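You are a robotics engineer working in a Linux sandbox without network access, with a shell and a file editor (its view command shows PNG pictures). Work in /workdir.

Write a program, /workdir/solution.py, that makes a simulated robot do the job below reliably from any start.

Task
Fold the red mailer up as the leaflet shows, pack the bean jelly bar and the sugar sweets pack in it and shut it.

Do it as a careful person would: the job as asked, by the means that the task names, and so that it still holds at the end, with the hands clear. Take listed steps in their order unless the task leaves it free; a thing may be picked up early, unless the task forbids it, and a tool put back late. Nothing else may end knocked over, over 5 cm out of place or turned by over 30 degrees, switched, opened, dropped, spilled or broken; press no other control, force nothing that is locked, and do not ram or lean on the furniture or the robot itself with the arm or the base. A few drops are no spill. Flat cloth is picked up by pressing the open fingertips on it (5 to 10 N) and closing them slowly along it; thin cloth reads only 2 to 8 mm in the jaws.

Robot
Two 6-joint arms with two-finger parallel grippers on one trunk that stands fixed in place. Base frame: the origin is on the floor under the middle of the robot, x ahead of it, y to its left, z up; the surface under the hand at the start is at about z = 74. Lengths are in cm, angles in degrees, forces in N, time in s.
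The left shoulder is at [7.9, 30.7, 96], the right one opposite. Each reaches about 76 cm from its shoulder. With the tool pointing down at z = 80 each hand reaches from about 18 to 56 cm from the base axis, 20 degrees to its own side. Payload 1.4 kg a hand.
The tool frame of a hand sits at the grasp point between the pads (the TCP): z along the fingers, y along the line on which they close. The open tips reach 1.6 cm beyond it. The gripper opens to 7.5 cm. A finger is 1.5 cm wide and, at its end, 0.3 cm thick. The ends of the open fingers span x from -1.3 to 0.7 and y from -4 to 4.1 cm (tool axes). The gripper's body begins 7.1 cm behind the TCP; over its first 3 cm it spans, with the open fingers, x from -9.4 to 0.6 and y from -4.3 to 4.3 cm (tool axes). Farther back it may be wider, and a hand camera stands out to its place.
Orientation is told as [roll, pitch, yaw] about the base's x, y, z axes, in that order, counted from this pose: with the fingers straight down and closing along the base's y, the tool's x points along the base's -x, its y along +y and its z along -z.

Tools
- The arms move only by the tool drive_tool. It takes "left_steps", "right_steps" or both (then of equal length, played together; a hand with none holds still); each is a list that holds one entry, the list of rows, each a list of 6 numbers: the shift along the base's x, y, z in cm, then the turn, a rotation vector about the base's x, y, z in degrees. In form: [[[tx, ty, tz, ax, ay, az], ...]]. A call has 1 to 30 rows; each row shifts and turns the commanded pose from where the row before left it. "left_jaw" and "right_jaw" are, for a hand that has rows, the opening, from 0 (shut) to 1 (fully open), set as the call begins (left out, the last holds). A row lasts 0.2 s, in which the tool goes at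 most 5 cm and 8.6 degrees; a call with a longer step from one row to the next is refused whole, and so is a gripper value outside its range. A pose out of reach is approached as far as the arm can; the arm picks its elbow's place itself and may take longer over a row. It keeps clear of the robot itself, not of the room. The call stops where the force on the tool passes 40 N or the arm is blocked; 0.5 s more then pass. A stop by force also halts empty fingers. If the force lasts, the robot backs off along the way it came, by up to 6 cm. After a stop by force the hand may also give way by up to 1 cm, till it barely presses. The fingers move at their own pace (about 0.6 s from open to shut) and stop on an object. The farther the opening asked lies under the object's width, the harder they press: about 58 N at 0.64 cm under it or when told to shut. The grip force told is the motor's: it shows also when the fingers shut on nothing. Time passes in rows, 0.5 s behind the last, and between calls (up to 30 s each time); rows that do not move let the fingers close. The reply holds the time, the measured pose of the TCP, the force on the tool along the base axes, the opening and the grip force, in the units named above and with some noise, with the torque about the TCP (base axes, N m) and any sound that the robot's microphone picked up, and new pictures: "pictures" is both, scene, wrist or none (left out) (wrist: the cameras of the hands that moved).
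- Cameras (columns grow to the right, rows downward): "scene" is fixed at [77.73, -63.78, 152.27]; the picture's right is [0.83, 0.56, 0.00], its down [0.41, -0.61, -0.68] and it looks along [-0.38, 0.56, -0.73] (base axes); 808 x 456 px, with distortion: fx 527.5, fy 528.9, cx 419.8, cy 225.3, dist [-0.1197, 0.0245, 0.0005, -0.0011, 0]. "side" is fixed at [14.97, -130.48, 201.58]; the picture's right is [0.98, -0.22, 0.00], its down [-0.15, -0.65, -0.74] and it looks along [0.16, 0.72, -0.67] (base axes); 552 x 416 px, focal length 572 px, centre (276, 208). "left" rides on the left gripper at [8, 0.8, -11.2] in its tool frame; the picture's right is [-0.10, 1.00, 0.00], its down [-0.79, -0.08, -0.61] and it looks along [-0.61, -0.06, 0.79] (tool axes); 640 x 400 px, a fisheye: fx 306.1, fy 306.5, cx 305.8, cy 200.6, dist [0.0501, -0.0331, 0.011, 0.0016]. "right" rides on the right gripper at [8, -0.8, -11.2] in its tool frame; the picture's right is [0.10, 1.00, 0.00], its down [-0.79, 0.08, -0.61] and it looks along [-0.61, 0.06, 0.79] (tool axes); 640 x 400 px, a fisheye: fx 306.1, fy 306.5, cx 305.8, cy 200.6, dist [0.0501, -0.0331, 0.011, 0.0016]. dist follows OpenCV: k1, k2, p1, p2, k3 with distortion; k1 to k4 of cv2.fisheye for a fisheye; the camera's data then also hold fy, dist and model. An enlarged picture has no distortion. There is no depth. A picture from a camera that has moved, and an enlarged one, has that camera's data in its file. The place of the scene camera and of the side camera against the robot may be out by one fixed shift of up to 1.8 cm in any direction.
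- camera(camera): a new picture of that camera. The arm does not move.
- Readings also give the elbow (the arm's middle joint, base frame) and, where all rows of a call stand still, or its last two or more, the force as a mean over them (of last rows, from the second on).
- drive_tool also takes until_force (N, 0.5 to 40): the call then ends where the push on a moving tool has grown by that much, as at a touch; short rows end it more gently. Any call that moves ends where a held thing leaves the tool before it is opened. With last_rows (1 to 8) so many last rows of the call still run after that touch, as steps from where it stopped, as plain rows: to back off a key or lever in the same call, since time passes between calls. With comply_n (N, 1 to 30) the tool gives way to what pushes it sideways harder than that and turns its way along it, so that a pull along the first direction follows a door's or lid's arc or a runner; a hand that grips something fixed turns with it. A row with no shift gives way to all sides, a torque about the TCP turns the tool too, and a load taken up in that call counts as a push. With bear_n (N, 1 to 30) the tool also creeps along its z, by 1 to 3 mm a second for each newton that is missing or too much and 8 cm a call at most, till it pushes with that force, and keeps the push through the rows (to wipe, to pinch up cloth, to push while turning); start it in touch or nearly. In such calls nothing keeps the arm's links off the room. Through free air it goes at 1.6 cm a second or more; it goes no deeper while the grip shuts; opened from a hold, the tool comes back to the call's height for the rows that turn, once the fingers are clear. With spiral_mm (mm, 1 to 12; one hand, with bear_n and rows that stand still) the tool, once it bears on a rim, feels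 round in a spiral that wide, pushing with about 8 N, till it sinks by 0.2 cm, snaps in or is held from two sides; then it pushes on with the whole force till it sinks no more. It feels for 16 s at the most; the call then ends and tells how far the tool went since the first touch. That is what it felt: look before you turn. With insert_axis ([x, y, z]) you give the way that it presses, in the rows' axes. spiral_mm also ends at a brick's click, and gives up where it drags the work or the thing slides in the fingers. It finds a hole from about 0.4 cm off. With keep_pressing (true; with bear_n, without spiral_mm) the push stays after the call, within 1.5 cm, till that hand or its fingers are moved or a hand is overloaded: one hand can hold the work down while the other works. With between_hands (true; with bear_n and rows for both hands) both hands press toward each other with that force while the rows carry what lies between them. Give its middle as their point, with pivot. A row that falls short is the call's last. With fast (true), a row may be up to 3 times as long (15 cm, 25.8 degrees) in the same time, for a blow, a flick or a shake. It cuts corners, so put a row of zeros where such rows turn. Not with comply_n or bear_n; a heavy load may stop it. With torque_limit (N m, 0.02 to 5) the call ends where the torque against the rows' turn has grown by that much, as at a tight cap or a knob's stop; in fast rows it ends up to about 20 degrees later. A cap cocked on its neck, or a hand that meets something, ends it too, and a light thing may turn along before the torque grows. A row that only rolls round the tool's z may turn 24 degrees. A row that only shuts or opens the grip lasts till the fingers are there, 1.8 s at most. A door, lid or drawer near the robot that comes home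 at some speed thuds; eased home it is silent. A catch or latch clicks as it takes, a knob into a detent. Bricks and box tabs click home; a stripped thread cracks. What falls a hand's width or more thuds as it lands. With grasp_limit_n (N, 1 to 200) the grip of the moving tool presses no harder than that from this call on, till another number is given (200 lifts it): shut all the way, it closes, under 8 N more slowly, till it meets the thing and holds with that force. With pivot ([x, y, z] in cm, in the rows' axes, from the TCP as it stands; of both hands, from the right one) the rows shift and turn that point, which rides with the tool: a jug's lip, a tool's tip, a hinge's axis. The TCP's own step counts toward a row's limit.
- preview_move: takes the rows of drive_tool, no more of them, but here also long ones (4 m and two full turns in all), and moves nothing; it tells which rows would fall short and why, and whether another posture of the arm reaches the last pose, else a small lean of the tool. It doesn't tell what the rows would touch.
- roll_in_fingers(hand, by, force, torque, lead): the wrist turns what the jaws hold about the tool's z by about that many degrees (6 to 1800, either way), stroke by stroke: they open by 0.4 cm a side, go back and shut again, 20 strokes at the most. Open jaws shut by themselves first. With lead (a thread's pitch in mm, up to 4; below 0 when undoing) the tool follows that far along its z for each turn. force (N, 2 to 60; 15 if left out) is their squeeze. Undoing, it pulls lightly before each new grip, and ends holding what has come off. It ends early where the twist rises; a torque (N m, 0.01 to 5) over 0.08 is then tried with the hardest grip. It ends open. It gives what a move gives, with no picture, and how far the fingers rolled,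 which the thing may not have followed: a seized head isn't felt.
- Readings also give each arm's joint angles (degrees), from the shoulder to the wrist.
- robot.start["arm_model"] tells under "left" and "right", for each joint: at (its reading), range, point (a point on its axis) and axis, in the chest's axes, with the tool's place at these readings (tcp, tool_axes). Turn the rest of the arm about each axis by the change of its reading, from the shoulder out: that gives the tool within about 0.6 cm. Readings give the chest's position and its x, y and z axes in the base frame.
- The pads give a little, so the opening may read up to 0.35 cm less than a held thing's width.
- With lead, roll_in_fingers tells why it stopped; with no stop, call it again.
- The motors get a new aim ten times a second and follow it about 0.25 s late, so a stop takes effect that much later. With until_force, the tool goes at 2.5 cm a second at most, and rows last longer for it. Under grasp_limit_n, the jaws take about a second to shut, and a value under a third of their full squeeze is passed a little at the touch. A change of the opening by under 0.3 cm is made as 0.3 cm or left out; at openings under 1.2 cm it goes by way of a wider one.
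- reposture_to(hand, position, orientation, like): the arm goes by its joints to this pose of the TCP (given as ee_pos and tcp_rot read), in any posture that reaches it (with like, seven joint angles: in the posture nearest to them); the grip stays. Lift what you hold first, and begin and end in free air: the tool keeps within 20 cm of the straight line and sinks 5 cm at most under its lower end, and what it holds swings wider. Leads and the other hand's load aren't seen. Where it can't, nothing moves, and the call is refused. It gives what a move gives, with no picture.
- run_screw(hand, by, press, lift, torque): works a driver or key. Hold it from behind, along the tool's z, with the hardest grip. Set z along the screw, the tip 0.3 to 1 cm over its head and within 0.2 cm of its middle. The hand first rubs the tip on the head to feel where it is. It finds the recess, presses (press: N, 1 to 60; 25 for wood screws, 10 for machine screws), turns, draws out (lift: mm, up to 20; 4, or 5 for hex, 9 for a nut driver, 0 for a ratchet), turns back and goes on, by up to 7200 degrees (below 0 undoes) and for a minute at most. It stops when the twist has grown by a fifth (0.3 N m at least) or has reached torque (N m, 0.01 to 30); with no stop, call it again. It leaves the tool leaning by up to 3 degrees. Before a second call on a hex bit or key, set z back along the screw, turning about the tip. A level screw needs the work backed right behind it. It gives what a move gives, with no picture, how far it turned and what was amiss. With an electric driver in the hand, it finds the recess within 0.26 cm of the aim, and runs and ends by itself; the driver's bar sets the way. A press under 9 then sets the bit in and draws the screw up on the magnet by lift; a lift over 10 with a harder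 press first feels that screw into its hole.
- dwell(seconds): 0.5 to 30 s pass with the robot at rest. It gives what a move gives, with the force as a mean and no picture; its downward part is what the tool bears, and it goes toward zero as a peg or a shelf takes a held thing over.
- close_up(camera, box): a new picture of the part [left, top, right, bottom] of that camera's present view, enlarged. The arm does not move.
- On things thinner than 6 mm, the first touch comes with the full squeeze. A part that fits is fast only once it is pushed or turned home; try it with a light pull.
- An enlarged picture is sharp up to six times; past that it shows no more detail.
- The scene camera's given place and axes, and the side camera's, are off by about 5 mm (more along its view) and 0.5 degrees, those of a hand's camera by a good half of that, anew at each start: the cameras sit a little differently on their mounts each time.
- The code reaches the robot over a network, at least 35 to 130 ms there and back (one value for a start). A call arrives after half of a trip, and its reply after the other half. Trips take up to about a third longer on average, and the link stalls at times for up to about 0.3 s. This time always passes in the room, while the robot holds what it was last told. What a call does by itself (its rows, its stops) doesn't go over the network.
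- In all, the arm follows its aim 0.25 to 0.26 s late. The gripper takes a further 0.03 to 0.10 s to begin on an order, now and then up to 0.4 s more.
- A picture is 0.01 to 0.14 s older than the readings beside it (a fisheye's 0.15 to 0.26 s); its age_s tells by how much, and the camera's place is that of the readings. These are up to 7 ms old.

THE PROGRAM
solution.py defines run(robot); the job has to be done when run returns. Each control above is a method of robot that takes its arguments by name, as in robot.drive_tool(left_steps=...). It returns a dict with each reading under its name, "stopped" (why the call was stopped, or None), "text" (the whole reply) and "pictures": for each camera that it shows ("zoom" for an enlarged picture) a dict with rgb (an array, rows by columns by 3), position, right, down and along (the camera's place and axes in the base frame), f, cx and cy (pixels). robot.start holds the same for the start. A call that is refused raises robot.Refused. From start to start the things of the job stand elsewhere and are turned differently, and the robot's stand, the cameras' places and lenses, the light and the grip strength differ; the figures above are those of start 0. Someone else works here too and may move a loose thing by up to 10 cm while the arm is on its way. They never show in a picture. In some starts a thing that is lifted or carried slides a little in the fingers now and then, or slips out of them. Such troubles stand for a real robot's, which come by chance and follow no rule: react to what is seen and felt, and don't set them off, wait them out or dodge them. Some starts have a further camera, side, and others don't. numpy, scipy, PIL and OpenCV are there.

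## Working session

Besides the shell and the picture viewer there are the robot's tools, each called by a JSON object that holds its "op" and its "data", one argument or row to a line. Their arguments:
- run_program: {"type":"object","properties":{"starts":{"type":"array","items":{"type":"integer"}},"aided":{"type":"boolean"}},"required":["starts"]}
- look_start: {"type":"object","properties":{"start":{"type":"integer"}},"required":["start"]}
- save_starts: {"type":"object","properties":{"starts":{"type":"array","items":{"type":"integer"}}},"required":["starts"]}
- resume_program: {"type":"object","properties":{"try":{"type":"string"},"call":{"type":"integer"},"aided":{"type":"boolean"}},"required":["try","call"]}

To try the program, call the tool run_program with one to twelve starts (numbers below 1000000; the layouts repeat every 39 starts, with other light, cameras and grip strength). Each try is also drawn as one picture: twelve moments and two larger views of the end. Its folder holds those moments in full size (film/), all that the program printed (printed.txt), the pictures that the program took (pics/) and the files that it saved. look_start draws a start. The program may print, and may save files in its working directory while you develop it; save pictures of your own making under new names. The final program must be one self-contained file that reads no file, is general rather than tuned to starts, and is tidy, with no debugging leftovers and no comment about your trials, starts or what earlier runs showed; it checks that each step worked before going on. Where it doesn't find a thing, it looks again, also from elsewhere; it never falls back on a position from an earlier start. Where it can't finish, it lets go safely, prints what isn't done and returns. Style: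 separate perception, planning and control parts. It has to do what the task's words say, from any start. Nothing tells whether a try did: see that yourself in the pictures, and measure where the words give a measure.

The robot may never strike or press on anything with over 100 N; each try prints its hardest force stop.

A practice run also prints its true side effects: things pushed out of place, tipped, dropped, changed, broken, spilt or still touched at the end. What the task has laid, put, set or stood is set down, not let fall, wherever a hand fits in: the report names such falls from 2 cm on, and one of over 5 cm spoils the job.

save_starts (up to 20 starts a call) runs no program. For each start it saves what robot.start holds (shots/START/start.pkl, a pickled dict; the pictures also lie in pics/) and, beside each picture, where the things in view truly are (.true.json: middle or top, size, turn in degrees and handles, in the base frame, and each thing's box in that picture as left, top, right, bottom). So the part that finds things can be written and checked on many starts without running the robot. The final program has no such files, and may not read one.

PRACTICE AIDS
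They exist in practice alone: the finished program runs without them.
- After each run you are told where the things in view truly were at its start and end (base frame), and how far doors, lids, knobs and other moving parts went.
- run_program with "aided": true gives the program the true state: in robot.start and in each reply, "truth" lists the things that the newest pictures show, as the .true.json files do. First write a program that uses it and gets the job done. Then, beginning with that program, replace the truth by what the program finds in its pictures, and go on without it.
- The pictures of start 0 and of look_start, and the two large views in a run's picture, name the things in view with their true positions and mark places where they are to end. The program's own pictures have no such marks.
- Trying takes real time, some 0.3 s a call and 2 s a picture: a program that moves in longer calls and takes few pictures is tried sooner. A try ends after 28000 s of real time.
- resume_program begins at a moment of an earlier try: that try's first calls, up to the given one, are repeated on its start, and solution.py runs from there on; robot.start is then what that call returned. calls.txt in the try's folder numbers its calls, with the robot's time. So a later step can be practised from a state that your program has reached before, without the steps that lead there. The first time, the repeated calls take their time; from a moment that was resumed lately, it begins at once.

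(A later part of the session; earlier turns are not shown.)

View /workdir/tmp/a.png

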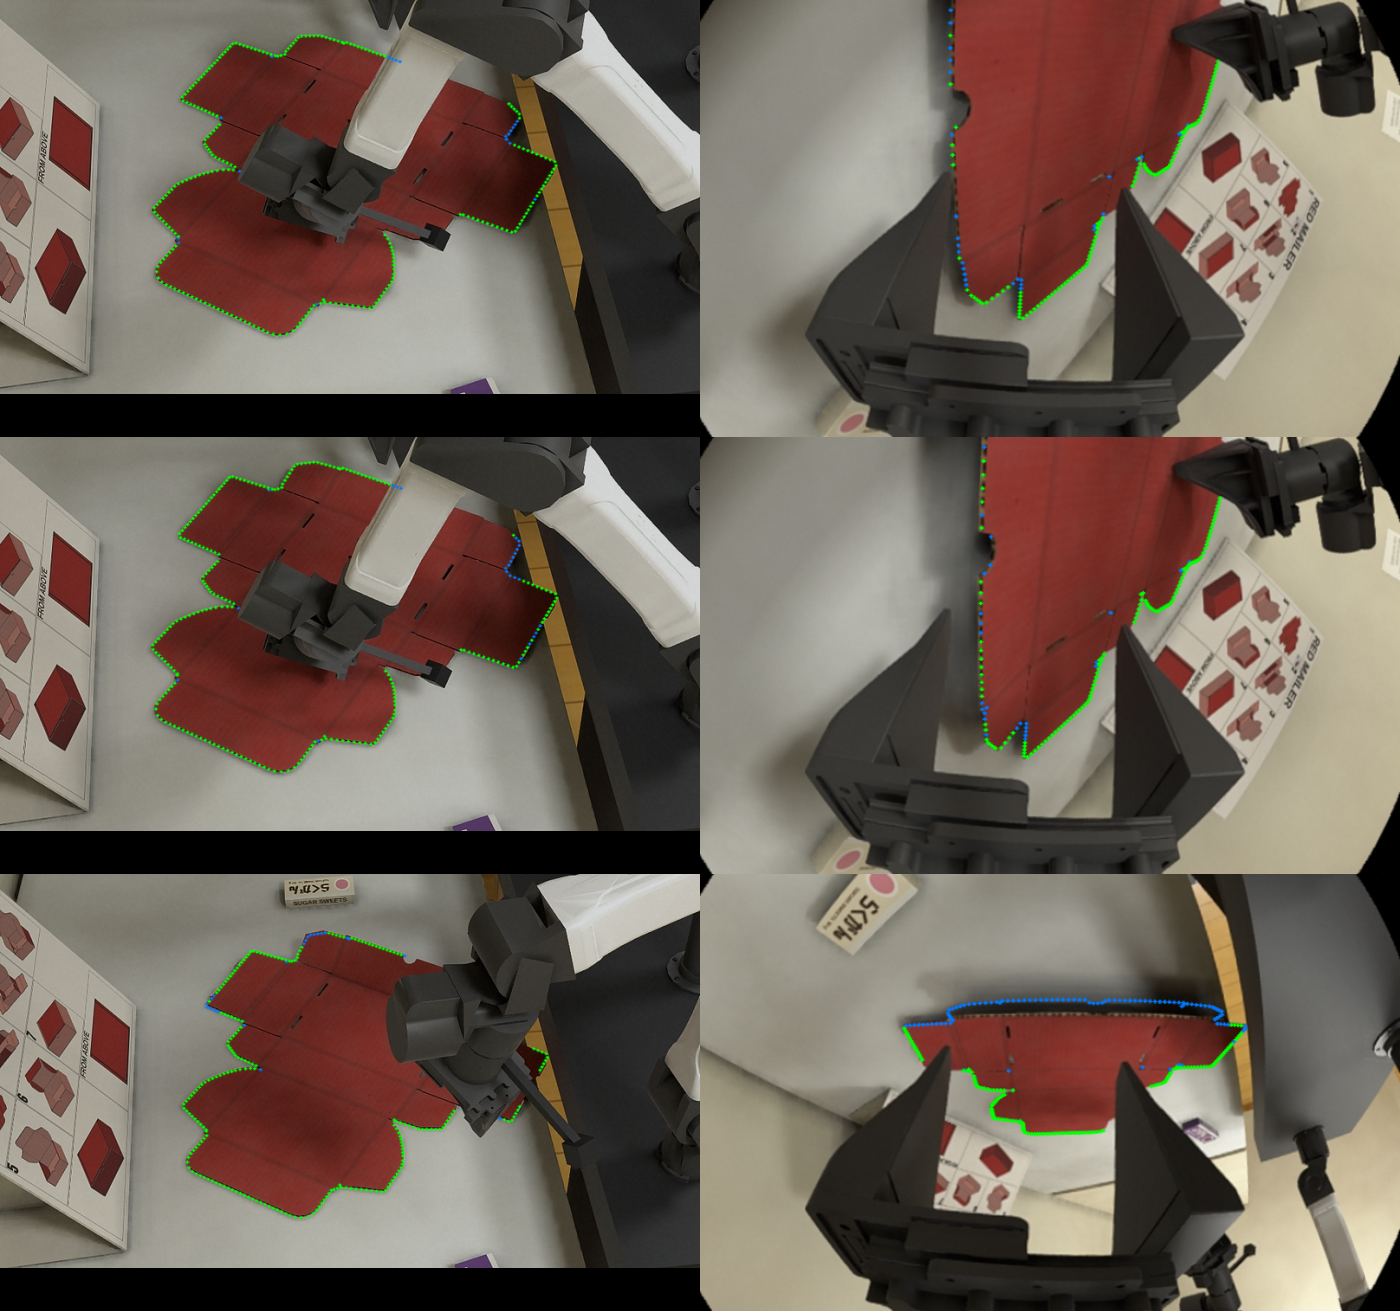

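```bash
cd /workdir/dev; wc -l *.py; cat i_job.py
```

```text
   154 a_base.py
    81 b_kin.py
    99 c_model.py
    99 d_shape.py
   378 e_track.py
   505 f_plan.py
   213 g_hands.py
    67 h_eyes.py
   696 i_job.py
    31 lib.py
    12 mont.py
     3 sub.py
   175 z_hook.py
  2513 total


# ----------------------------------------------------------------------------
# The job: each step is tried until the pictures show that it has worked
# ----------------------------------------------------------------------------
RAISED = 38.0
UPRIGHT = {"back": 88.0, "lid": 4.0, "tuck": 0.0}
SPRUNG = {"outerR": 52.0, "rimR": 45.0, "innerR": 68.0}


class Crew:
    """What the steps share: coming to the work, holding it, leaving it and trying again."""

    def __init__(self, robot):
        self.estimate = Estimate()
        self.hands = Hands(robot, self.estimate)
        self.eyes = Eyes(robot, self.hands, self.estimate)
        self.holder, self.holding, self.way_out = None, None, None

    @property
    def pose(self):
        return self.estimate.pose

    def angle(self, name, side="right"):
        return self.estimate.angles[named(side, name)]

    def expect(self, side, doubt, **angles):
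        self.estimate.expect(doubt, **{named(side, name): angle for name, angle in angles.items()})

    def persist(self, what, act, done, tries=3):
        """Act, with the number of the try, until done."""
        for count in range(tries):
            if done():
                return
            try:
                act(count)
            except Mishap:
                self.back_off()
                self.estimate.loosen(np.r_[1.5, 1.5, 5.0, [12.0 * (name not in self.eyes.locked) for name in NAMES]])
                self.eyes.look(*SIDES)
        if not done():
            raise GiveUp(what)

    def travel(self, side, goal, gap=None):
        boxes = [(item.outline(pose).min(0), item.outline(pose).max(0) + item.size[2] * EZ)
                 for item, pose in self.eyes.places.items()]
        self.hands.travel(side, goal, gap, boxes)

    def is_parked(self, side):
        return np.linalg.norm(self.hands.miss(side, parked(side))) < 3.0

    def park(self, *sides):
        for side in sides:
            if not self.is_parked(side):
                self.travel(side, parked(side))

    def come_to(self, side, gap, plan):
        """Go to the first goal of a plan, look, and follow the plan as it then stands."""
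        for _ in range(3):
            self.travel(side, plan()[0], gap)
            self.eyes.look(side)
            if np.linalg.norm(self.hands.miss(side, plan()[0])) < 2.0:
                break
        self.hands.move({side: plan()}, 1.3, hold=1)
        self.hands.settle(side)
        if np.linalg.norm(self.hands.miss(side, plan()[-1])) > 1.3:
            raise Mishap("the hand is held up on its way in")

    def leave(self, side, gap=None, shift=None):
        """Let go, draw the hand back (or shift it in the mailer's frame) and park it."""
        here = Goal(self.hands.aim(side))
        self.hands.move({side: here})
        if gap:
            self.hands.open(side, gap)
        clear = here.raised(0.0 if gap else 0.7)
        away = clear.drawn_back(6.0) if shift is None else clear.shifted(Stage(self.pose, side).axes @ shift)
        ways = [away, clear.drawn_back(3.0).raised(3.0), clear.shifted((2.0, 0.0, 4.0))]
        self.hands.move({side: [clear, max(ways, key=lambda way: min(slack_of(self.estimate, side, [way]), 0.0))]}, 2.0)
        self.park(side)

    def release(self):
        if self.holder:
            side, self.holder, self.holding = self.holder, None, None
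            self.leave(side, **self.way_out)

    def free_hands(self):
        self.park(*(side for side in SIDES if side != self.holder))
        self.release()

    def back_off(self):
        """Get both hands clear, from wherever they were stopped."""
        for side in sorted(SIDES, key=lambda side: side == self.holder):
            for _ in range(3):
                if not self.is_parked(side):
                    with suppress(Mishap):
                        gap = self.hands.gap(side)
                        self.hands.ease(side)
                        self.leave(side, min(OPENING, gap + 2.0) if gap > 0.1 else None)
        self.holder = self.holding = None

    def begin_hold(self, side, how, **way_out):
        """Whether a hand has yet to take up a hold; if so, both hands are freed for it."""
        if self.holding == (side, how):
            return False
        self.free_hands()
        self.holder, self.holding, self.way_out = side, (side, how), way_out
        return True

    def press(self, side, place, force=22.0, **way_out):
        if self.begin_hold(side, place, **way_out):
            self.come_to(side, 0.0, lambda: place(self.pose, side).raised(0.7).from_behind(5.0))
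            goal = place(self.pose, side)
            self.hands.move({side: [goal, goal.giving(-force * EZ)]}, 0.8, hold=1)

    def grip_card(self, side, plan):
        self.come_to(side, 5.5, lambda: plan().from_behind(5.0))
        self.hands.grip(side, 58)
        if not 0.08 < self.hands.gap(side) < 0.6:
            raise Mishap("the card is not in the fingers")

    def fold(self, side, push, short, top, stand_off, stride, seconds=0):
        """Push a flap round to an angle and let it spring back."""
        def goal(angle, load=0.0):
            return push.goal(self.pose, side, self.estimate.angles, angle, load)

        self.come_to(side, 0.0, lambda: goal(self.angle(push.hinge, side) - short).from_behind(stand_off))
        rest = self.angle(push.hinge, side)
        route = [goal(a, 0.02 + 0.8 * strain(a, rest)) for a in np.linspace(rest, top, 2 + int((top - rest) / stride))]
        self.hands.push(side, route + route[-1:], 3.0)
        self.hands.dwell(seconds)
        end = max(set_after(top) + 6.0 * (seconds > 0), rest + 8.0)
        self.hands.move({side: [goal(a, 0.6 * strain(a, end)) for a in np.linspace(top, end - 20.0, 7)[1:]]}, 1.5, hold=1)
        self.hands.move({side: Goal(self.hands.aim(side)).drawn_back(6.0)}, 2.0, hold=1)
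        self.expect(side, 8.0, **{push.hinge: end})
        self.eyes.look(side, **{named(side, push.hinge): rest})


class Job(Crew):
    # -- getting ready
    def survey(self):
        try:
            self.eyes.search(((16.0, 28.0), 180.0))
        except Mishap:
            self.park(*SIDES)
            self.eyes.search(((20.0, 36.0), 180.0))
        self.tune_arms(slice(0, 6))

    def tune_arms(self, views):
        self.park(*SIDES)
        for side in SIDES:
            for goal in tuning_views(side)[views]:
                self.hands.move({side: goal}, 4.0, by_joints=True, hold=2)
                self.eyes.tune(side)
            self.park(side)

    def locate(self, item):
        """Find an item near where it was, else anywhere, else from other places, else half hidden in the tray."""
        eyes, known = self.eyes, self.eyes.places.get(item)
        if known is not None and eyes.find(item, (nearer_hand(known), *eyes.fixed), known[:2, 3], 12.0, 0.6):
            return
        if eyes.find(item, (*eyes.fixed, *SIDES)):
            return
        views = [view for pair in zip(*([(side, goal) for goal in lookouts(side)] for side in SIDES)) for view in pair]
        if known is not None:
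            views.sort(key=lambda view: pose_error(view[1].pose, known)[0])
        for side, goal in views:
            self.travel(side, goal, OPENING)
            found = eyes.find(item, (side, *eyes.fixed))
            self.park(side)
            if found:
                return
        self.travel("left", lookouts("left")[-1], OPENING)
        found = eyes.find(item, ("left", *eyes.fixed), self.pose[:2, 3], 4.0, 0.52)
        self.park("left")
        if not found:
            raise GiveUp("find the " + item.name)

    def handy(self, item):
        pose = self.eyes.places[item]
        return best_grip(self.estimate, nearer_hand(pose), pose, 0.5) is not None

    def take(self, item, most):
        """Grip an item, leaning by no more than so much, and lift it a little; returns the hand and its lean."""
        side, places = nearer_hand(self.eyes.places[item]), self.eyes.places
        for _ in range(6):
            seen = places[item]
            grip = best_grip(self.estimate, side, seen, most)
            if grip is None:
                route = rake_route(self.estimate, side, item, seen)
                self.travel(side, route[0], OPENING)
            else:
                self.travel(side, item_grip(grip[0], side, grip[1]).drawn_back(5.0), OPENING)
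            self.locate(item)
            shift, turn = pose_error(places[item], seen)
            if shift > 1.5 or turn > 10.0:
                continue
            if grip is None:
                self.hands.move({side: rake_route(self.estimate, side, item, places[item])}, 1.5, hold=1)
                self.locate(item)
                continue
            goal = item_grip(places[item] @ inverse(seen) @ grip[0], side, grip[1])
            self.hands.move({side: goal.from_behind(3.5)}, 1.5, hold=1)
            if self.hands.miss(side, goal)[2] < -0.6:
                raise Mishap("a finger stands on the " + item.name)
            self.hands.settle(side)
            self.hands.grip(side, 5, rows=6)
            self.hands.move({side: goal.raised(1.5)})
            self.check_held(side, item)
            return side, grip[1]
        raise Mishap("the " + item.name + " is not reached")

    def check_held(self, side, item):
        if abs(self.hands.gap(side) - item.size[1]) > 0.5:
            raise Mishap("the " + item.name + " is not in the fingers")

    def set_down(self, side, item, goal, gap):
        self.hands.settle(side)
        self.check_held(side, item)
        self.hands.move({side: goal.giving(-EZ)}, 0.5, hold=1)
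        self.hands.open(side, gap)

    def set_aside(self, item):
        try:
            side, lean = self.take(item, 0.8)
            spot = spot_aside(item, side, self.pose)
            goal = item_grip(spot, side, lean)
            self.hands.carry(side, goal.raised(1.5))
            self.set_down(side, item, goal, OPENING)
            self.eyes.places[item] = spot
            self.hands.move({side: goal.drawn_back(6.0)}, 2.0, hold=1)
        except Mishap:
            self.back_off()
        self.locate(item)
        self.park(*SIDES)

    def clear_table(self):
        for item in (BAR, PACK):
            self.locate(item)
        for item in (BAR, PACK):
            self.persist("set the " + item.name + " aside", lambda _: self.set_aside(item),
                         lambda: self.handy(item) and not in_the_way(item, self.eyes.places[item], self.pose), 4)

    def drag(self, _):
        """One stroke with the fingertips of both hands on the flat blank."""
        def plan():
            stroke = drag_stroke(self.pose)
            return stroke, {side: drag_route(self.estimate, side, *stroke) for side in SIDES}

        for _ in range(3):
            routes = plan()[1]
            self.hands.move({side: routes[side][0].raised(8.0) for side in SIDES}, 4.0, dict.fromkeys(SIDES, 0.0),
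                            by_joints=True, hold=1)
            self.eyes.look(*SIDES)
            (centres, turns), routes = plan()
            if all(np.linalg.norm(self.hands.miss(side, routes[side][0].raised(8.0))) < 3.0 for side in SIDES):
                break
        self.hands.move({side: [routes[side][0].raised(z) for z in (6.0, 0.7)] for side in SIDES}, 2.0, hold=1)
        self.hands.settle(*SIDES)
        self.hands.move(routes, 1.2, hold=2)
        ends = {side: Goal(self.hands.pose(side)) for side in SIDES}
        self.hands.move({side: [end.giving(-DRAG_FORCE * EZ), end, end.raised(8.0)] for side, end in ends.items()},
                        2.0, hold=1)
        turn = turns[-1] - turns[0]
        turned = turn_about(centres[0], EZ * (turn - np.clip(0.5 * turn, -5.0, 5.0)))
        self.estimate.expect_at(frame(None, centres[-1] - centres[0]) @ turned @ self.pose, 1.5, 6.0)
        self.eyes.look(*SIDES)

    def line_up(self):
        if not lined_up(self.pose):
            self.free_hands()
            self.persist("turn the blank", self.drag, lambda: lined_up(self.pose), 16)
            self.tune_arms(slice(1, 5))

    # -- front and back walls
    def front_edge_height(self):
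        return apply(self.estimate.frames()["front"], (0.0, -LID_Y, 0.0))[2] - TABLE

    def raise_floor(self, count):
        """With the back wall held down, take the floor up by the front edge and bend it far over."""
        side, hands = "right", self.hands
        if self.front_edge_height() < 2.5:
            self.line_up()
        self.press("left", hold_on_back_wall, shift=(5.0, 5.0, 2.6))
        self.eyes.locked.discard("floor")
        if self.front_edge_height() < 1.1 + 0.3 * count:
            squeeze = min(6.8 + 0.7 * count, 8.5)
            self.come_to(side, OPENING,
                         lambda: [floor_flap(self.pose, side).catch(squeeze, 8.0)[0].raised(z) for z in (9.0, 0.7)])
            flap = floor_flap(self.pose, side)
            hands.move({side: flap.catch(squeeze, 8.0)}, 0.5, hold=1)
            hands.move({side: flap.lift(squeeze, 8.0, 33.0)}, 0.8, hold=1)
            hands.move({side: [flap.goal(24.0, 8.0, inward=4.0), flap.goal(16.0, 8.0, short=2.5)]}, hold=1)
            self.expect(side, 3.0, floor=4.0)
            self.expect(side, 7.0, front=6.0)
        self.come_to(side, OPENING, lambda: floor_flap(self.pose, side, self.angle("front")).wedge()[:2])
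        if self.front_edge_height() < 1.1:
            return
        flap = floor_flap(self.pose, side, self.angle("front") + 8.0)
        hands.move({side: flap.wedge()[2:]}, 0.8, hold=1)
        self.expect(side, 25.0, floor=60.0)
        hands.move({side: [flap.leaned_on(a, min(1.0, a / 20.0)) for a in np.linspace(10.0, 120.0, 12)]}, 1.2, hold=2)
        self.expect(side, 25.0, floor=120.0)
        self.release()
        hands.move({side: [flap.leaned_on(a) for a in (126.0, 132.0)]}, 1.2, hold=4)
        hands.dwell(60)
        hands.move({side: [flap.leaned_on(a, strain(a, 90.0)) for a in np.arange(125.0, 70.0, -10.0)]}, 1.5, hold=1)
        self.expect(side, 8.0, floor=78.0)
        self.leave(side, shift=(0.0, -2.0, 5.0))
        self.eyes.look(*SIDES, floor=20.0)

    def raise_front(self, _):
        """Bring the floor down again by the front wall, which raises the back one, and bend the front wall far in."""
        side, hands = "right", self.hands
        self.grip_card(side, lambda: front_grip(self.pose, side, *within_reach(self.angle("floor"), self.angle("front"))))
        route, start = [], self.pose
        if self.angle("floor") > 20.0:
            route, start = lowering_route(self.pose, side, self.angle("floor"), self.angle("front")), LOWERING_POSE
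        hands.move({side: route + sliding_route(start, BENDING_POSE, side, 90.0, 1.0)}, 1.3, hold=1)
        self.estimate.expect_at(BENDING_POSE, 1.5, 4.0)
< truncated lines 335-418 >
...ide) < 0.95:
            return
        pose = self.pose
        hands.move({side: [under_side(pose, side, 23.5, 0.7), under_side(pose, side, 19.2, 0.7, (-2.0, 0.0, 0.0))]},
                   0.8, hold=1)
        rim = self.angle("rimR", side)
        up = [raise_side(pose, side, a, rim, 1.0) for a in (10.0, 25.0, 40.0, 55.0, 70.0, 82.0, 92.0, 92.0)]
        hands.move({side: up[:4]}, 0.8)
        hands.push(side, up[4:], 3.0)
        hands.dwell(20)
        down = [raise_side(pose, side, a, rim, load) for a, load in ((75.0, 0.6), (55.0, 0.2), (35.0, 0.0))]
        hands.move({side: down + [down[-1].drawn_back(9.0)]}, 1.5, hold=1)
        self.expect(side, 7.0, outerR=46.0, rimR=rim + 2.0)
        self.eyes.look(side, **{named(side, "outerR"): 0.0})

    def hold_walls_upright(self, side):
        """Stand the front wall up; then keep the back wall up by its lid, and bear down through both."""
        if self.holding != (side, hold_on_lid):
            self.hold_floor(side)
            self.straighten(OTHER[side], "front")
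            if self.angle("back") < 73.0:
                self.straighten(OTHER[side], "back")
        if self.begin_hold(side, hold_on_lid, gap=3.5):
            self.grip_card(side, lambda: hold_on_lid(self.pose, side, self.estimate.angles))
        goal = hold_on_lid(self.pose, side, self.estimate.angles, **UPRIGHT)
        self.hands.steer(side, [goal.giving(-down * EZ) for down in (2.0, 12.0, 12.0, 12.0)], 3.0)
        self.expect(side, 2.0, **UPRIGHT)

    def hold_side_wall(self, side):
        if self.begin_hold(side, straddle, gap=3.0, shift=(0.0, -3.5, 7.0)):
            self.come_to(side, 3.0, lambda: [*straddle(self.pose, side, 8.0).from_behind(3.0),
                                             straddle(self.pose, side, 2.5)])
            self.hands.grip(side, 58)
            self.hands.move({side: straddle(self.pose, side, 2.5, down=20.0)}, 0.6, hold=1)

    def side_folds(self, side):
        return [self.angle(name, side) for name in ("outerR", "rimR", "innerR")]

    def roll_side(self, side):
        """Stand a raised side up and bend its inner wall over the ears."""
        def routes():
            if self.angle("outerR", side) < RAISED - 3.0:
                raise Mishap("the side has sunk")
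            return rolling_routes(self.pose, side, *self.side_folds(side))

        self.come_to(side, OPENING, lambda: routes()[0][0].from_behind(4.0))
        up, over = routes()
        self.expect(side, 15.0, outerR=52.0, rimR=45.0, innerR=20.0)
        self.hands.move({side: up[1:]}, 0.8, hold=1)
        for goal, gap in over:
            self.hands.move({side: goal}, 0.8 if gap == OPENING else 0.55, {side: gap}, hold=1)

    def double_side(self, side):
        """Come down astride the side, which turns its inner wall in, and squeeze the two walls together."""
        hands = self.hands
        for z, down in ((4.4, 5.0), (3.2, 4.0), (1.5, 2.0), (0.55, 0.0)):
            goal = straddle(self.pose, side, z, 3.4, down)
            hands.move({side: goal}, 0.6, {side: 3.4}, hold=1)
            if hands.miss(side, goal)[2] < -1.5:
                raise Mishap("the inner wall does not go over")
        self.expect(side, 12.0, **SPRUNG)
        hands.move({side: straddle(self.pose, side, 0.55, 2.0)}, 0.3, {side: 0.0}, hold=2, grasp_limit_n=35)
        hands.move({side: straddle(self.pose, side, 0.55)}, 0.5, hold=1)
        if not 0.55 < hands.gap(side) < 1.5:
            raise Mishap("the wall is not doubled")

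    def seat_tabs(self, side, clicked):
        """Draw the inner wall down with the pads till its tabs click, then press on the wall's top."""
        hands, pose = self.hands, self.pose
        for squeeze in (16, 12, 20):
            if not clicked():
                hands.open(side, 1.8)
                hands.move({side: straddle(pose, side, 3.5)}, hold=1)
                hands.grip(side, squeeze)
                hands.move({side: straddle(pose, side, 2.5, down=27.0)}, 0.6, hold=2)
                hands.ease(side)
        hands.open(side, 2.2)
        hands.move({side: [straddle(pose, side, 3.0), straddle(pose, side, 7.8)]}, 1.5)
        self.expect(side, 1.0, front_earR=90.0, back_earR=90.0)
        if clicked():
            self.expect(side, 1.0, outerR=89.6, rimR=81.0, innerR=99.0)
            self.eyes.look(side)
        else:
            self.expect(side, 6.0, outerR=88.0, rimR=68.0, innerR=95.0)
            self.eyes.look(side, **{named(side, name): angle for name, angle in SPRUNG.items()})
        pose = self.pose
        if clicked() or self.angle("outerR", side) > 84.0:
            hands.move({side: straddle(pose, side, 7.5, 1.5)}, jaws={side: 0.0}, hold=4)
            hands.settle(side)
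            hands.move({side: straddle(pose, side, 6.55, 1.5, 19.0 if clicked() else 26.0)}, 0.6, hold=2)
            hands.move({side: straddle(pose, side, 6.55, 1.5)})
        hands.move({side: straddle(pose, side, 8.0).from_behind(6.0)[::-1]}, 1.5, hold=1)

    def fold_side(self, side, first, clicked):
        self.persist(f"raise the {side} side", lambda count: self.lift_side(side, count),
                     lambda: self.angle("outerR", side) > RAISED, 4)
        if first:
            self.hold_walls_upright(OTHER[side])
        else:
            self.hold_side_wall(OTHER[side])
        if self.angle("outerR", side) > 78.0:
            self.come_to(side, 3.4, lambda: straddle(self.pose, side, 8.0, 3.4).from_behind(3.0))
        else:
            self.roll_side(side)
        self.double_side(side)
        self.seat_tabs(side, clicked)

    def lock_side(self, side, first):
        def clicked():
            return self.hands.clicks > clicks

        clicks = self.hands.clicks
        self.persist(f"lock the {side} side", lambda _: self.fold_side(side, first, clicked), clicked, 4)
        self.expect(side, 0.3, outerR=89.6, rimR=87.0, innerR=93.0, front_earR=89.6, back_earR=89.6)
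        self.expect(side, 2.0 if first else 0.5, front=89.0, back=89.0)
        self.eyes.locked |= {named(side, name + "R") for name in ("outer", "rim", "inner", "front_ear", "back_ear")}

    def fold_sides(self):
        self.lock_side("right", True)
        self.lock_side("left", False)
        self.eyes.locked |= {"front", "back"}
        self.free_hands()
        self.eyes.look(*SIDES)

    # -- packing
    def packed(self, item):
        corners = apply(inverse(self.pose), item.outline(self.eyes.places[item]))
        return bool(np.all(np.abs(corners[:, :2]) < (HALF_WIDTH, HALF_DEPTH + 0.8)))

    def lay_in(self, item):
        self.recentre()
        self.locate(item)
        if self.packed(item):
            return
        if not self.handy(item):
            self.set_aside(item)
        side, lean = self.take(item, 0.5)
        self.hands.carry(side, packing_route(self.pose, side, item, lean)[0])
        self.eyes.look(side)
        self.check_held(side, item)
        route, bed = packing_route(self.pose, side, item, lean), bed_in_tray(self.pose, item)
        self.hands.move({side: route[:4]}, 2.0, hold=1)
        self.hands.move({side: route[4]}, 1.2, hold=1)
        self.estimate.filled = True
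        self.set_down(side, item, item_grip(bed, side, lean), item.size[1] + 0.7)
        self.hands.move({side: [route[3], route[2]]}, 1.2, hold=1)
        self.eyes.places[item] = flat_pose(*bed[:2, 3], TABLE, heading(bed[:3, 0]))
        self.eyes.find(item, (side,), bed[:2, 3], 3.0)
        self.park(side)
        self.eyes.look(side)

    def pack(self):
        for item in (BAR, PACK):
            self.persist("lay the " + item.name + " in", lambda _: self.lay_in(item), lambda: self.packed(item), 4)

    # -- wings and tuck flap
    def hold_tuck(self, side, down):
        if self.begin_hold(side, tuck_grip, gap=3.5):
            self.grip_card(side, lambda: tuck_grip(self.pose, side, self.estimate.angles))
            goal = tuck_grip(self.pose, side, self.estimate.angles).giving(-down * EZ, point=GRASP)
            self.hands.move({side: goal}, 0.6, hold=1)

    def fold_wing(self, side, count):
        self.recentre()
        self.hold_tuck(OTHER[side], 16.0 if side == "right" else 12.0)
        self.fold(side, WING_PUSH, 15.0, 165.0, 3.5, 13.0, 30 * count)

    def bend_tuck(self, _):
        """Turn the mailer by its tuck flap to where both hands reach it well, and bend the flap."""
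        side, hands = "right", self.hands
        self.park("left")
        self.hold_tuck(side, 12.0)
        angles, lid = self.estimate.angles, self.angle("lid")

        def goal(share, tuck):
            load = strain(tuck, 0.0)
            return tuck_grip(blend(self.pose, SHUTTING_POSE, share), side, angles, load,
                             tuck=max(tuck, angles["tuck"]), lid=lid + (14.0 - lid) * load)

        hands.move({side: [goal(s, 12.0 * s) for s in (0.0, 0.25, 0.5, 0.75, 1.0)]}, 1.2, hold=1)
        self.estimate.expect_at(SHUTTING_POSE, 1.2, 3.0)
        hands.move({side: [goal(1.0, a) for a in np.linspace(20.0, 66.0, 6)]}, 1.2, hold=3)
        hands.move({side: [tuck_grip(SHUTTING_POSE, side, angles, strain(a, 35.0), lid=11.0, tuck=a)
                           for a in (55.0, 45.0, 35.0)]}, 1.2, hold=1)
        self.expect(side, 7.0, lid=10.0, tuck=30.0)
        self.release()
        self.eyes.look(*SIDES)

    def bend_lid_flaps(self):
        for side in ("right", "left"):
            self.persist(f"bend the {side} wing", lambda count: self.fold_wing(side, count),
                         lambda: self.angle("wingR", side) > 80.0)
        self.persist("bend the tuck flap", self.bend_tuck, lambda: self.angle("tuck") > 19.0)

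    # -- shutting
    def lower_lid(self, _):
        """Draw the lid down once, so that its wings enter and it stays half shut."""
        side, hands = "right", self.hands

        def goal(lid, more, load):
            return on_tuck_face(self.pose, side, self.estimate.angles, lid, self.angle("tuck") + more, load)

        self.free_hands()
        self.come_to(side, 0.0, lambda: goal(self.angle("lid"), -14.0, 0.0).from_behind(4.0))
        start = self.angle("lid")
        for lid, more, load in ((start + 3.0, 8.0, 0.3), (25.0, 18.0, 0.9), (45.0, 18.0, 1.0), (62.0, 15.0, 1.0),
                                (80.0, 12.0, 1.0)):
            hands.move({side: goal(max(lid, start), more, load)}, hold=2)
        back = [goal(65.0, 8.0, 0.6), goal(50.0, 2.0, 0.1), goal(40.0, -14.0, 0.0)]
        hands.move({side: back + [back[-1].drawn_back(5.0)]}, 1.2)
        self.expect(side, 9.0, lid=42.0)
        self.expect(side, 5.0, tuck=self.angle("tuck"), wingL=92.0, wingR=92.0)
        self.park(side)
        self.eyes.look(*SIDES)

    def back_up(self, side):
        if self.begin_hold(side, hold_behind, shift=(5.0, 4.0, 6.0)):
            def plan():
                goal, behind = hold_behind(self.pose, side).raised(0.7), self.pose[:3, 1]
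                return [goal.shifted(1.5 * behind).drawn_back(7.0), goal.shifted(0.6 * behind)]

            self.come_to(side, 0.0, plan)
            goal = hold_behind(self.pose, side)
            self.hands.move({side: [goal.raised(0.4), goal.giving(-3.0 * EZ), goal.giving(-16.0 * EZ)]}, 0.7, hold=1)

    def crease_tuck(self, _):
        """Bend the tuck flap past square, with the other hand as a stop behind the mailer."""
        side = "right"

        def goal(lower, tuck, load):
            return on_tuck_edge(self.pose, side, self.estimate.angles, self.angle("lid") - lower, tuck, load)

        def near():
            start, out = goal(0.0, self.angle("tuck"), 0.0), -self.pose[:3, 1]
            return [start.shifted(2.0 * out + 3.0 * EZ), start.shifted(1.5 * out)]

        self.back_up("left")
        self.come_to(side, 0.0, near)
        rest = self.angle("tuck")
        self.hands.move({side: goal(0.0, rest, 0.0)}, 0.8)
        self.hands.steer(side, [goal(lower, a, strain(a, rest)) for lower, a in (
            (2.0, 50.0), (4.0, 65.0), (5.0, 80.0), (5.0, 95.0), (4.0, 106.0), (4.0, 106.0))], 4.0)
        route = [goal(4.0, a, strain(a, 58.0)) for a in (90.0, 75.0, 58.0)]
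        self.hands.move({side: route + [route[-1].shifted(EZ - 3.0 * self.pose[:3, 1])]}, 1.2, hold=1)
        self.expect(side, 7.0, lid=self.angle("lid"), tuck=58.0)
        self.eyes.look(side)

    def tuck_in(self, _):
        """Hold the tuck flap in while the lid comes down, so that it enters behind the front wall; press home."""
        side, hands = "right", self.hands

        def pinch(lid, tuck):
            return pinch_tuck(self.pose, side, self.estimate.angles, lid, tuck, strain(tuck, self.angle("tuck")))

        if self.angle("lid") < 66.0:
            self.back_up("left")
            self.come_to(side, PINCH, lambda: pinch(self.angle("lid"), self.angle("tuck") - 14.0).from_behind(3.0))
            lid, tuck = self.angle("lid"), self.angle("tuck")
            hands.steer(side, [pinch(max(a, lid), max(b, tuck)) for a, b in (
                (lid + 3.0, tuck + 3.0), (50.0, 75.0), (55.0, 92.0), (58.0, 107.0), (58.0, 107.0), (64.0, 107.0),
                (70.0, 104.0))], 4.0)
            upper = apply(inverse(self.estimate.frames(lid=70.0)["lid"]) @ hands.pose(side), TIP - EY * PINCH / 2)
            y = float(np.clip(upper[1], TUCK_Y - 4.2, TUCK_Y - 2.5))
        else:
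            y = TUCK_Y - 3.0
            self.come_to(side, PINCH, lambda: on_lid(self.pose, side, self.estimate.angles, self.angle("lid") - 5.0,
                                                     y, 0.0).from_behind(3.0))
        hands.steer(side, [on_lid(self.pose, side, self.estimate.angles, lid, y, down) for lid, down in (
            (74.0, 7.0), (79.0, 7.0), (84.0, 8.0), (90.0, 8.0), (91.0, 11.0))], 4.0)
        self.hands.move({side: hands.ease(side).drawn_back(8.0)})
        self.expect(side, 5.0, lid=90.0, tuck=89.0, wingL=90.0, wingR=90.0)
        self.free_hands()
        self.eyes.look(*SIDES, lid=52.0, tuck=62.0)

    def shut(self):
        self.persist("bring the lid down", self.lower_lid, lambda: self.angle("lid") > 32.0)
        self.persist("crease the tuck flap", self.crease_tuck, lambda: self.angle("tuck") > 47.0)
        self.persist("tuck the lid in", self.tuck_in, lambda: self.angle("lid") > 86.0, 4)


def run(robot):
    job = Job(robot)
    steps = [("find the mailer", job.survey), ("make room for it", job.clear_table),
             ("fold the front and back walls up", job.fold_walls), ("fold the ears in", job.fold_ears),
             ("fold the side walls", job.fold_sides), ("pack the sweets", job.pack),
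             ("bend the wings and the tuck flap", job.bend_lid_flaps), ("shut the lid", job.shut)]
    for number, (_, step) in enumerate(steps):
        try:
            step()
        except (GiveUp, Mishap, robot.Refused) as trouble:
            print(f"Stopped ({trouble}). Not done: " + ", ".join(what for what, _ in steps[number:]) + ".")
            job.back_off()
            return
    print("The mailer is folded, packed and shut.")
```

```bash
cd /workdir/dev; cat a_base.py c_model.py; cat mk.sh w.sh v.sh
```

```text
import re
from contextlib import suppress

import numpy as np
import cv2
from scipy.spatial.transform import Rotation

# ----------------------------------------------------------------------------
# Geometry helpers
# ----------------------------------------------------------------------------
EX, EY, EZ = np.eye(3)
TOOL_DOWN = np.diag([-1.0, 1.0, -1.0])
SIDES = ("left", "right")


def vec(*values):
    return np.array(values, float)


def unit(v):
    v = np.asarray(v, float)
    return v / max(np.linalg.norm(v), 1e-12)


def cosd(a):
    return np.cos(np.radians(a))


def sind(a):
    return np.sin(np.radians(a))


def wrap(a):
    return (a + 180.0) % 360.0 - 180.0


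def heading(v):
    return float(np.degrees(np.arctan2(v[1], v[0])))


def rotvec(v):
    """Rotation matrix of a rotation vector in degrees."""
    return cv2.Rodrigues(np.radians(np.asarray(v, float)))[0]


def turn_of(R):
    """Rotation vector in degrees of a rotation matrix."""
    return Rotation.from_matrix(R).as_rotvec(degrees=True)


def frame(R=None, p=None):
    T = np.eye(4)
    if R is not None:
        T[:3, :3] = R
    if p is not None:
        T[:3, 3] = p
    return T


def inverse(T):
    return frame(T[:3, :3].T, -T[:3, :3].T @ T[:3, 3])


def apply(T, points):
    return np.asarray(points, float) @ T[:3, :3].T + T[:3, 3]


def turn_about(point, turn):
    """Rigid motion that turns about an axis through a point."""
    R = rotvec(turn)
    return frame(R, point - R @ point)


def flat_pose(x, y, z, yaw):
    return frame(rotvec(EZ * yaw), (x, y, z))


def tool_axes(along, across):
    """Tool orientation with the fingers along one direction and x as near as can be to another."""
    z = unit(along)
    x = unit(across - z * np.dot(across, z))
    return np.column_stack([x, np.cross(z, x), z])


def blend(A, B, s):
    """The pose a share s of the way from A to B."""
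    R = rotvec(turn_of(B[:3, :3] @ A[:3, :3].T) * s) @ A[:3, :3]
    return frame(R, A[:3, 3] + (B[:3, 3] - A[:3, 3]) * s)


def read_pose(reply, side):
    R = Rotation.from_euler("xyz", reply[side + "_tcp_rot"], degrees=True).as_matrix()
    return frame(R @ TOOL_DOWN, reply[side + "_ee_pos"])


# ----------------------------------------------------------------------------
# Cameras
# ----------------------------------------------------------------------------
class Picture:
    """A picture with its lens and its pose (columns: right, down, along)."""

    def __init__(self, data):
        self.rgb = np.ascontiguousarray(data["rgb"])
        self.height, self.width = self.rgb.shape[:2]
        R = np.column_stack([data["right"], data["down"], data["along"]])
        u, _, vt = np.linalg.svd(R)
        self.pose = frame(u @ vt, data["position"])
        self.focal = vec(data["f"], data.get("fy", data["f"]))
        self.centre = vec(data["cx"], data["cy"])
        self.model = data.get("model")
        self.dist = np.asarray(data.get("dist", np.zeros(5)), float)

    def pixels(self, local):
        """Pixels of points given in the camera's own axes."""
        x, y, z = local[..., 0], local[..., 1], local[..., 2]
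        k = self.dist
        if self.model == "fisheye":
            r = np.hypot(x, y) + 1e-9
            t = np.minimum(np.arctan2(r, z), 1.6)
            t2 = t * t
            s = t * (1 + t2 * (k[0] + t2 * (k[1] + t2 * (k[2] + t2 * k[3])))) / r
            a, b = x * s, y * s
        else:
            z = np.maximum(z, 1e-3)
            a, b = x / z, y / z
            r2 = np.minimum(a * a + b * b, 1.5)
            s = 1 + r2 * (k[0] + r2 * (k[1] + r2 * k[4]))
            a, b = (a * s + 2 * k[2] * a * b + k[3] * (r2 + 2 * a * a),
                    b * s + k[2] * (r2 + 2 * b * b) + 2 * k[3] * a * b)
        return np.stack([a, b], -1) * self.focal + self.centre

    def project(self, points, pose=None):
        return self.pixels(apply(inverse(self.pose if pose is None else pose), points))

    def rays(self, pixels):
        """Unit rays of pixels, in the camera's own axes."""
        q = (np.asarray(pixels, float).reshape(-1, 2) - self.centre) / self.focal
        k = self.dist
        if self.model == "fisheye":
            r = np.linalg.norm(q, axis=1) + 1e-9
            t = r.copy()
            for _ in range(8):
                t2 = t * t
                t = r / (1 + t2 * (k[0] + t2 * (k[1] + t2 * (k[2] + t2 * k[3]))))
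            return np.column_stack([q * (np.sin(t) / r)[:, None], np.cos(t)])
        flat = cv2.undistortPoints(q.reshape(-1, 1, 2), np.eye(3), k).reshape(-1, 2)
        d = np.column_stack([flat, np.ones(len(flat))])
        return d / np.linalg.norm(d, axis=1)[:, None]

    def on_level(self, pixels, z):
        """Where the rays of pixels meet the level plane at height z."""
        d = self.rays(pixels) @ self.pose[:3, :3].T
        eye = self.pose[:3, 3]
        return eye + d * ((z - eye[2]) / np.minimum(d[:, 2], -1e-3))[:, None]


# ----------------------------------------------------------------------------
# The mailer. Its frame lies on the table: origin under the middle of the floor
# panel, x to its right, y to its back (the lid). Outlines are those of the flat
# blank. The floor and the back wall both turn up from the crease between them.
# ----------------------------------------------------------------------------
TABLE, CARD = 74.0, 0.25
HALF_WIDTH, HALF_DEPTH, WALL = 10.83, 6.65, 6.31
EAR_X, RIM_X, INNER_X, INNER_END = 10.5, 17.13, 17.81, 24.0
LID_Y, TUCK_Y, TUCK_END, WING_X = 12.96, 25.9, 31.7, 9.7


class Panel:
    def __init__(self, name, parent, point, axis, outline):
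        self.name, self.parent = name, parent
        self.point = vec(point[0], point[1], CARD / 2)
        self.axis = vec(axis[0], axis[1], 0.0)
        outline = np.array(outline, float)
        following = np.roll(outline, -1, 0)
        if np.sum(outline[:, 0] * following[:, 1] - outline[:, 1] * following[:, 0]) < 0:
            outline = outline[::-1]
        self.outline = outline


def build_panels():
    def both(half):
        return half + [(-x, y) for x, y in half[::-1]]

    front = [(EAR_X, -HALF_DEPTH), (EAR_X, -LID_Y), (1.05, -LID_Y), (0.95, -12.4), (0.5, -11.98)]
    tuck = [(9.2, TUCK_Y), (9.2, 29.8), (9.0, 30.55), (8.5, 31.15), (7.85, 31.55), (7.1, TUCK_END)]
    panels = [
        Panel("floor", None, (0, HALF_DEPTH), (-1, 0), both([(HALF_WIDTH, -HALF_DEPTH), (HALF_WIDTH, HALF_DEPTH)])),
        Panel("front", "floor", (0, -HALF_DEPTH), (-1, 0), both(front)),
        Panel("back", None, (0, HALF_DEPTH), (1, 0), both([(EAR_X, HALF_DEPTH), (EAR_X, LID_Y)])),
        Panel("lid", "back", (0, LID_Y), (1, 0), both([(WING_X, LID_Y), (WING_X, TUCK_Y)])),
        Panel("tuck", "lid", (0, TUCK_Y), (1, 0), both(tuck)),
    ]
    ear = [(EAR_X, 6.95), (16.3, 6.95), (16.65, 7.4), (16.65, 11.15), (14.2, 12.5), (EAR_X, 12.75)]
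    wing = [(WING_X, 13.15), (11.3, 13.8), (12.45, 14.75), (13.45, 15.95), (14.6, 17.85), (15.05, 18.9),
            (15.05, 23.45), (WING_X, 25.35)]

    def strip(x0, y0, x1, y1):
        return [(x0, -y0), (x1, -y1), (x1, y1), (x0, y0)]

    for s, tag in ((1, "R"), (-1, "L")):
        for name, parent, hinge, outline in (
                ("front_ear", "front", EAR_X, [(x, -y) for x, y in ear]),
                ("back_ear", "back", EAR_X, ear),
                ("outer", "floor", HALF_WIDTH, strip(HALF_WIDTH, 6.75, RIM_X, 6.75)),
                ("rim", "outer" + tag, RIM_X, strip(RIM_X, 6.35, INNER_X, 6.33)),
                ("inner", "rim" + tag, INNER_X, strip(INNER_X, 6.33, INNER_END, 6.05)),
                ("wing", "lid", WING_X, wing)):
            panels.append(Panel(name + tag, parent, (s * hinge, 0), (0, -s), [(s * x, y) for x, y in outline]))
    return {panel.name: panel for panel in panels}


PANELS = build_panels()
NAMES = list(PANELS)
OUTLINE = np.vstack([np.column_stack([p.outline, np.zeros(len(p.outline))]) for p in PANELS.values()])


def panel_frames(pose, angles):
    """For each panel, the motion that takes its points of the flat blank to where they are now."""
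    frames = {}
    for name, panel in PANELS.items():
        frames[name] = frames.get(panel.parent, pose) @ turn_about(panel.point, panel.axis * angles.get(name, 0.0))
    return frames


def on_table(x, y, facing):
    """The mailer's pose at a place, with its lid towards a heading."""
    return flat_pose(x, y, TABLE, facing - 90.0)


def nudged(pose, x, y, yaw):
    return frame(rotvec(EZ * yaw) @ pose[:3, :3], pose[:3, 3] + (x, y, 0.0))


# ----------------------------------------------------------------------------
# The things to pack. A frame lies under the middle of each, x along it. Their
# prints are sketched as patches (x0, y0, x1, y1) and discs (x, y, radius).
# ----------------------------------------------------------------------------
class Item:
    def __init__(self, name, size, sketch):
        self.name, self.size, self.sketch = name, vec(*size), sketch

    def outline(self, pose):
        return apply(pose, [(x, y, 0.0) * self.size / 2 for x in (-1.0, -0.5, 0.0, 0.5, 1.0) for y in (-1.0, 1.0)])


BAR = Item("bean jelly bar", (14.0, 4.5, 1.9), [
    ((-7.0, -2.25, 7.0, 1.55), (112, 78, 138)), ((-7.0, 1.55, 7.0, 2.25), (218, 214, 221)),
    ((-5.4, -0.7, 1.2, 1.5), (172, 150, 184)), ((-6.3, -1.85, 2.1, -1.1), (148, 120, 166)),
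    ((4.65, -0.3, 1.6), (190, 172, 196)), ((4.65, -0.3, 1.15), (76, 33, 35))])
PACK = Item("sugar sweets pack", (11.0, 5.2, 1.8), [
    ((-5.5, -2.6, 5.5, 1.85), (228, 218, 198)), ((-5.5, 1.85, 5.5, 2.6), (225, 225, 222)),
    ((-1.65, -0.75, 4.75, 1.35), (140, 126, 106)), ((-1.65, -1.9, 4.85, -1.3), (190, 176, 152)),
    ((-3.7, -0.3, 1.1), (221, 145, 161))])
#!/bin/bash
# mk.sh [final | "python lines"]
cd /workdir/dev; F="a_base.py b_kin.py c_model.py d_shape.py e_track.py f_plan.py g_hands.py h_eyes.py i_job.py"
if [ "$1" = final ]; then cat $F > ../solution.py; else cat $F z_hook.py > ../solution.py; echo "$1" >> ../solution.py; fi
python3 -m py_compile ../solution.py
#!/bin/bash
# w.sh runs... : only the lines that tell of trouble
for r in "$@"; do echo "## $r ($(grep -c 'turn the blank' /workdir/runs/$r/log.txt) drags)"; /workdir/dev/v.sh $r '^' 'ENDX' 400 | grep -E 'BAD|MISHAP|lost|#[1-9]|END|Trace|Error| ! ' | grep -v -E 'turn the blank #|heard: click' | cut -c1-${W:-200}; done
#!/bin/bash
# v.sh run from to : compact log
sed -n "/$2/,/$3/p" /workdir/runs/$1/log.txt | sed -E 's/roll_side:/r/g; s/come_to:[0-9]*<//; s/<logged:[0-9]*//; s/ plan \[.*//; s/ \[3[0-9.]*, [-0-9.]*, [-0-9.]*\]//; s/, /,/g; s/_ear/E/g; s/front/f/g; s/back/b/g; s/outer/o/g; s/inner/i/g; s/ off \[-?0\.[0-5],-?0\.[0-5],-?[01]\.[0-9]\]//; s/ m0\.[6-9][0-9]\/0\.[01][0-9] [0-9]s//; s/ [0-9]+s / /' | cut -c1-${4:-170}
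```

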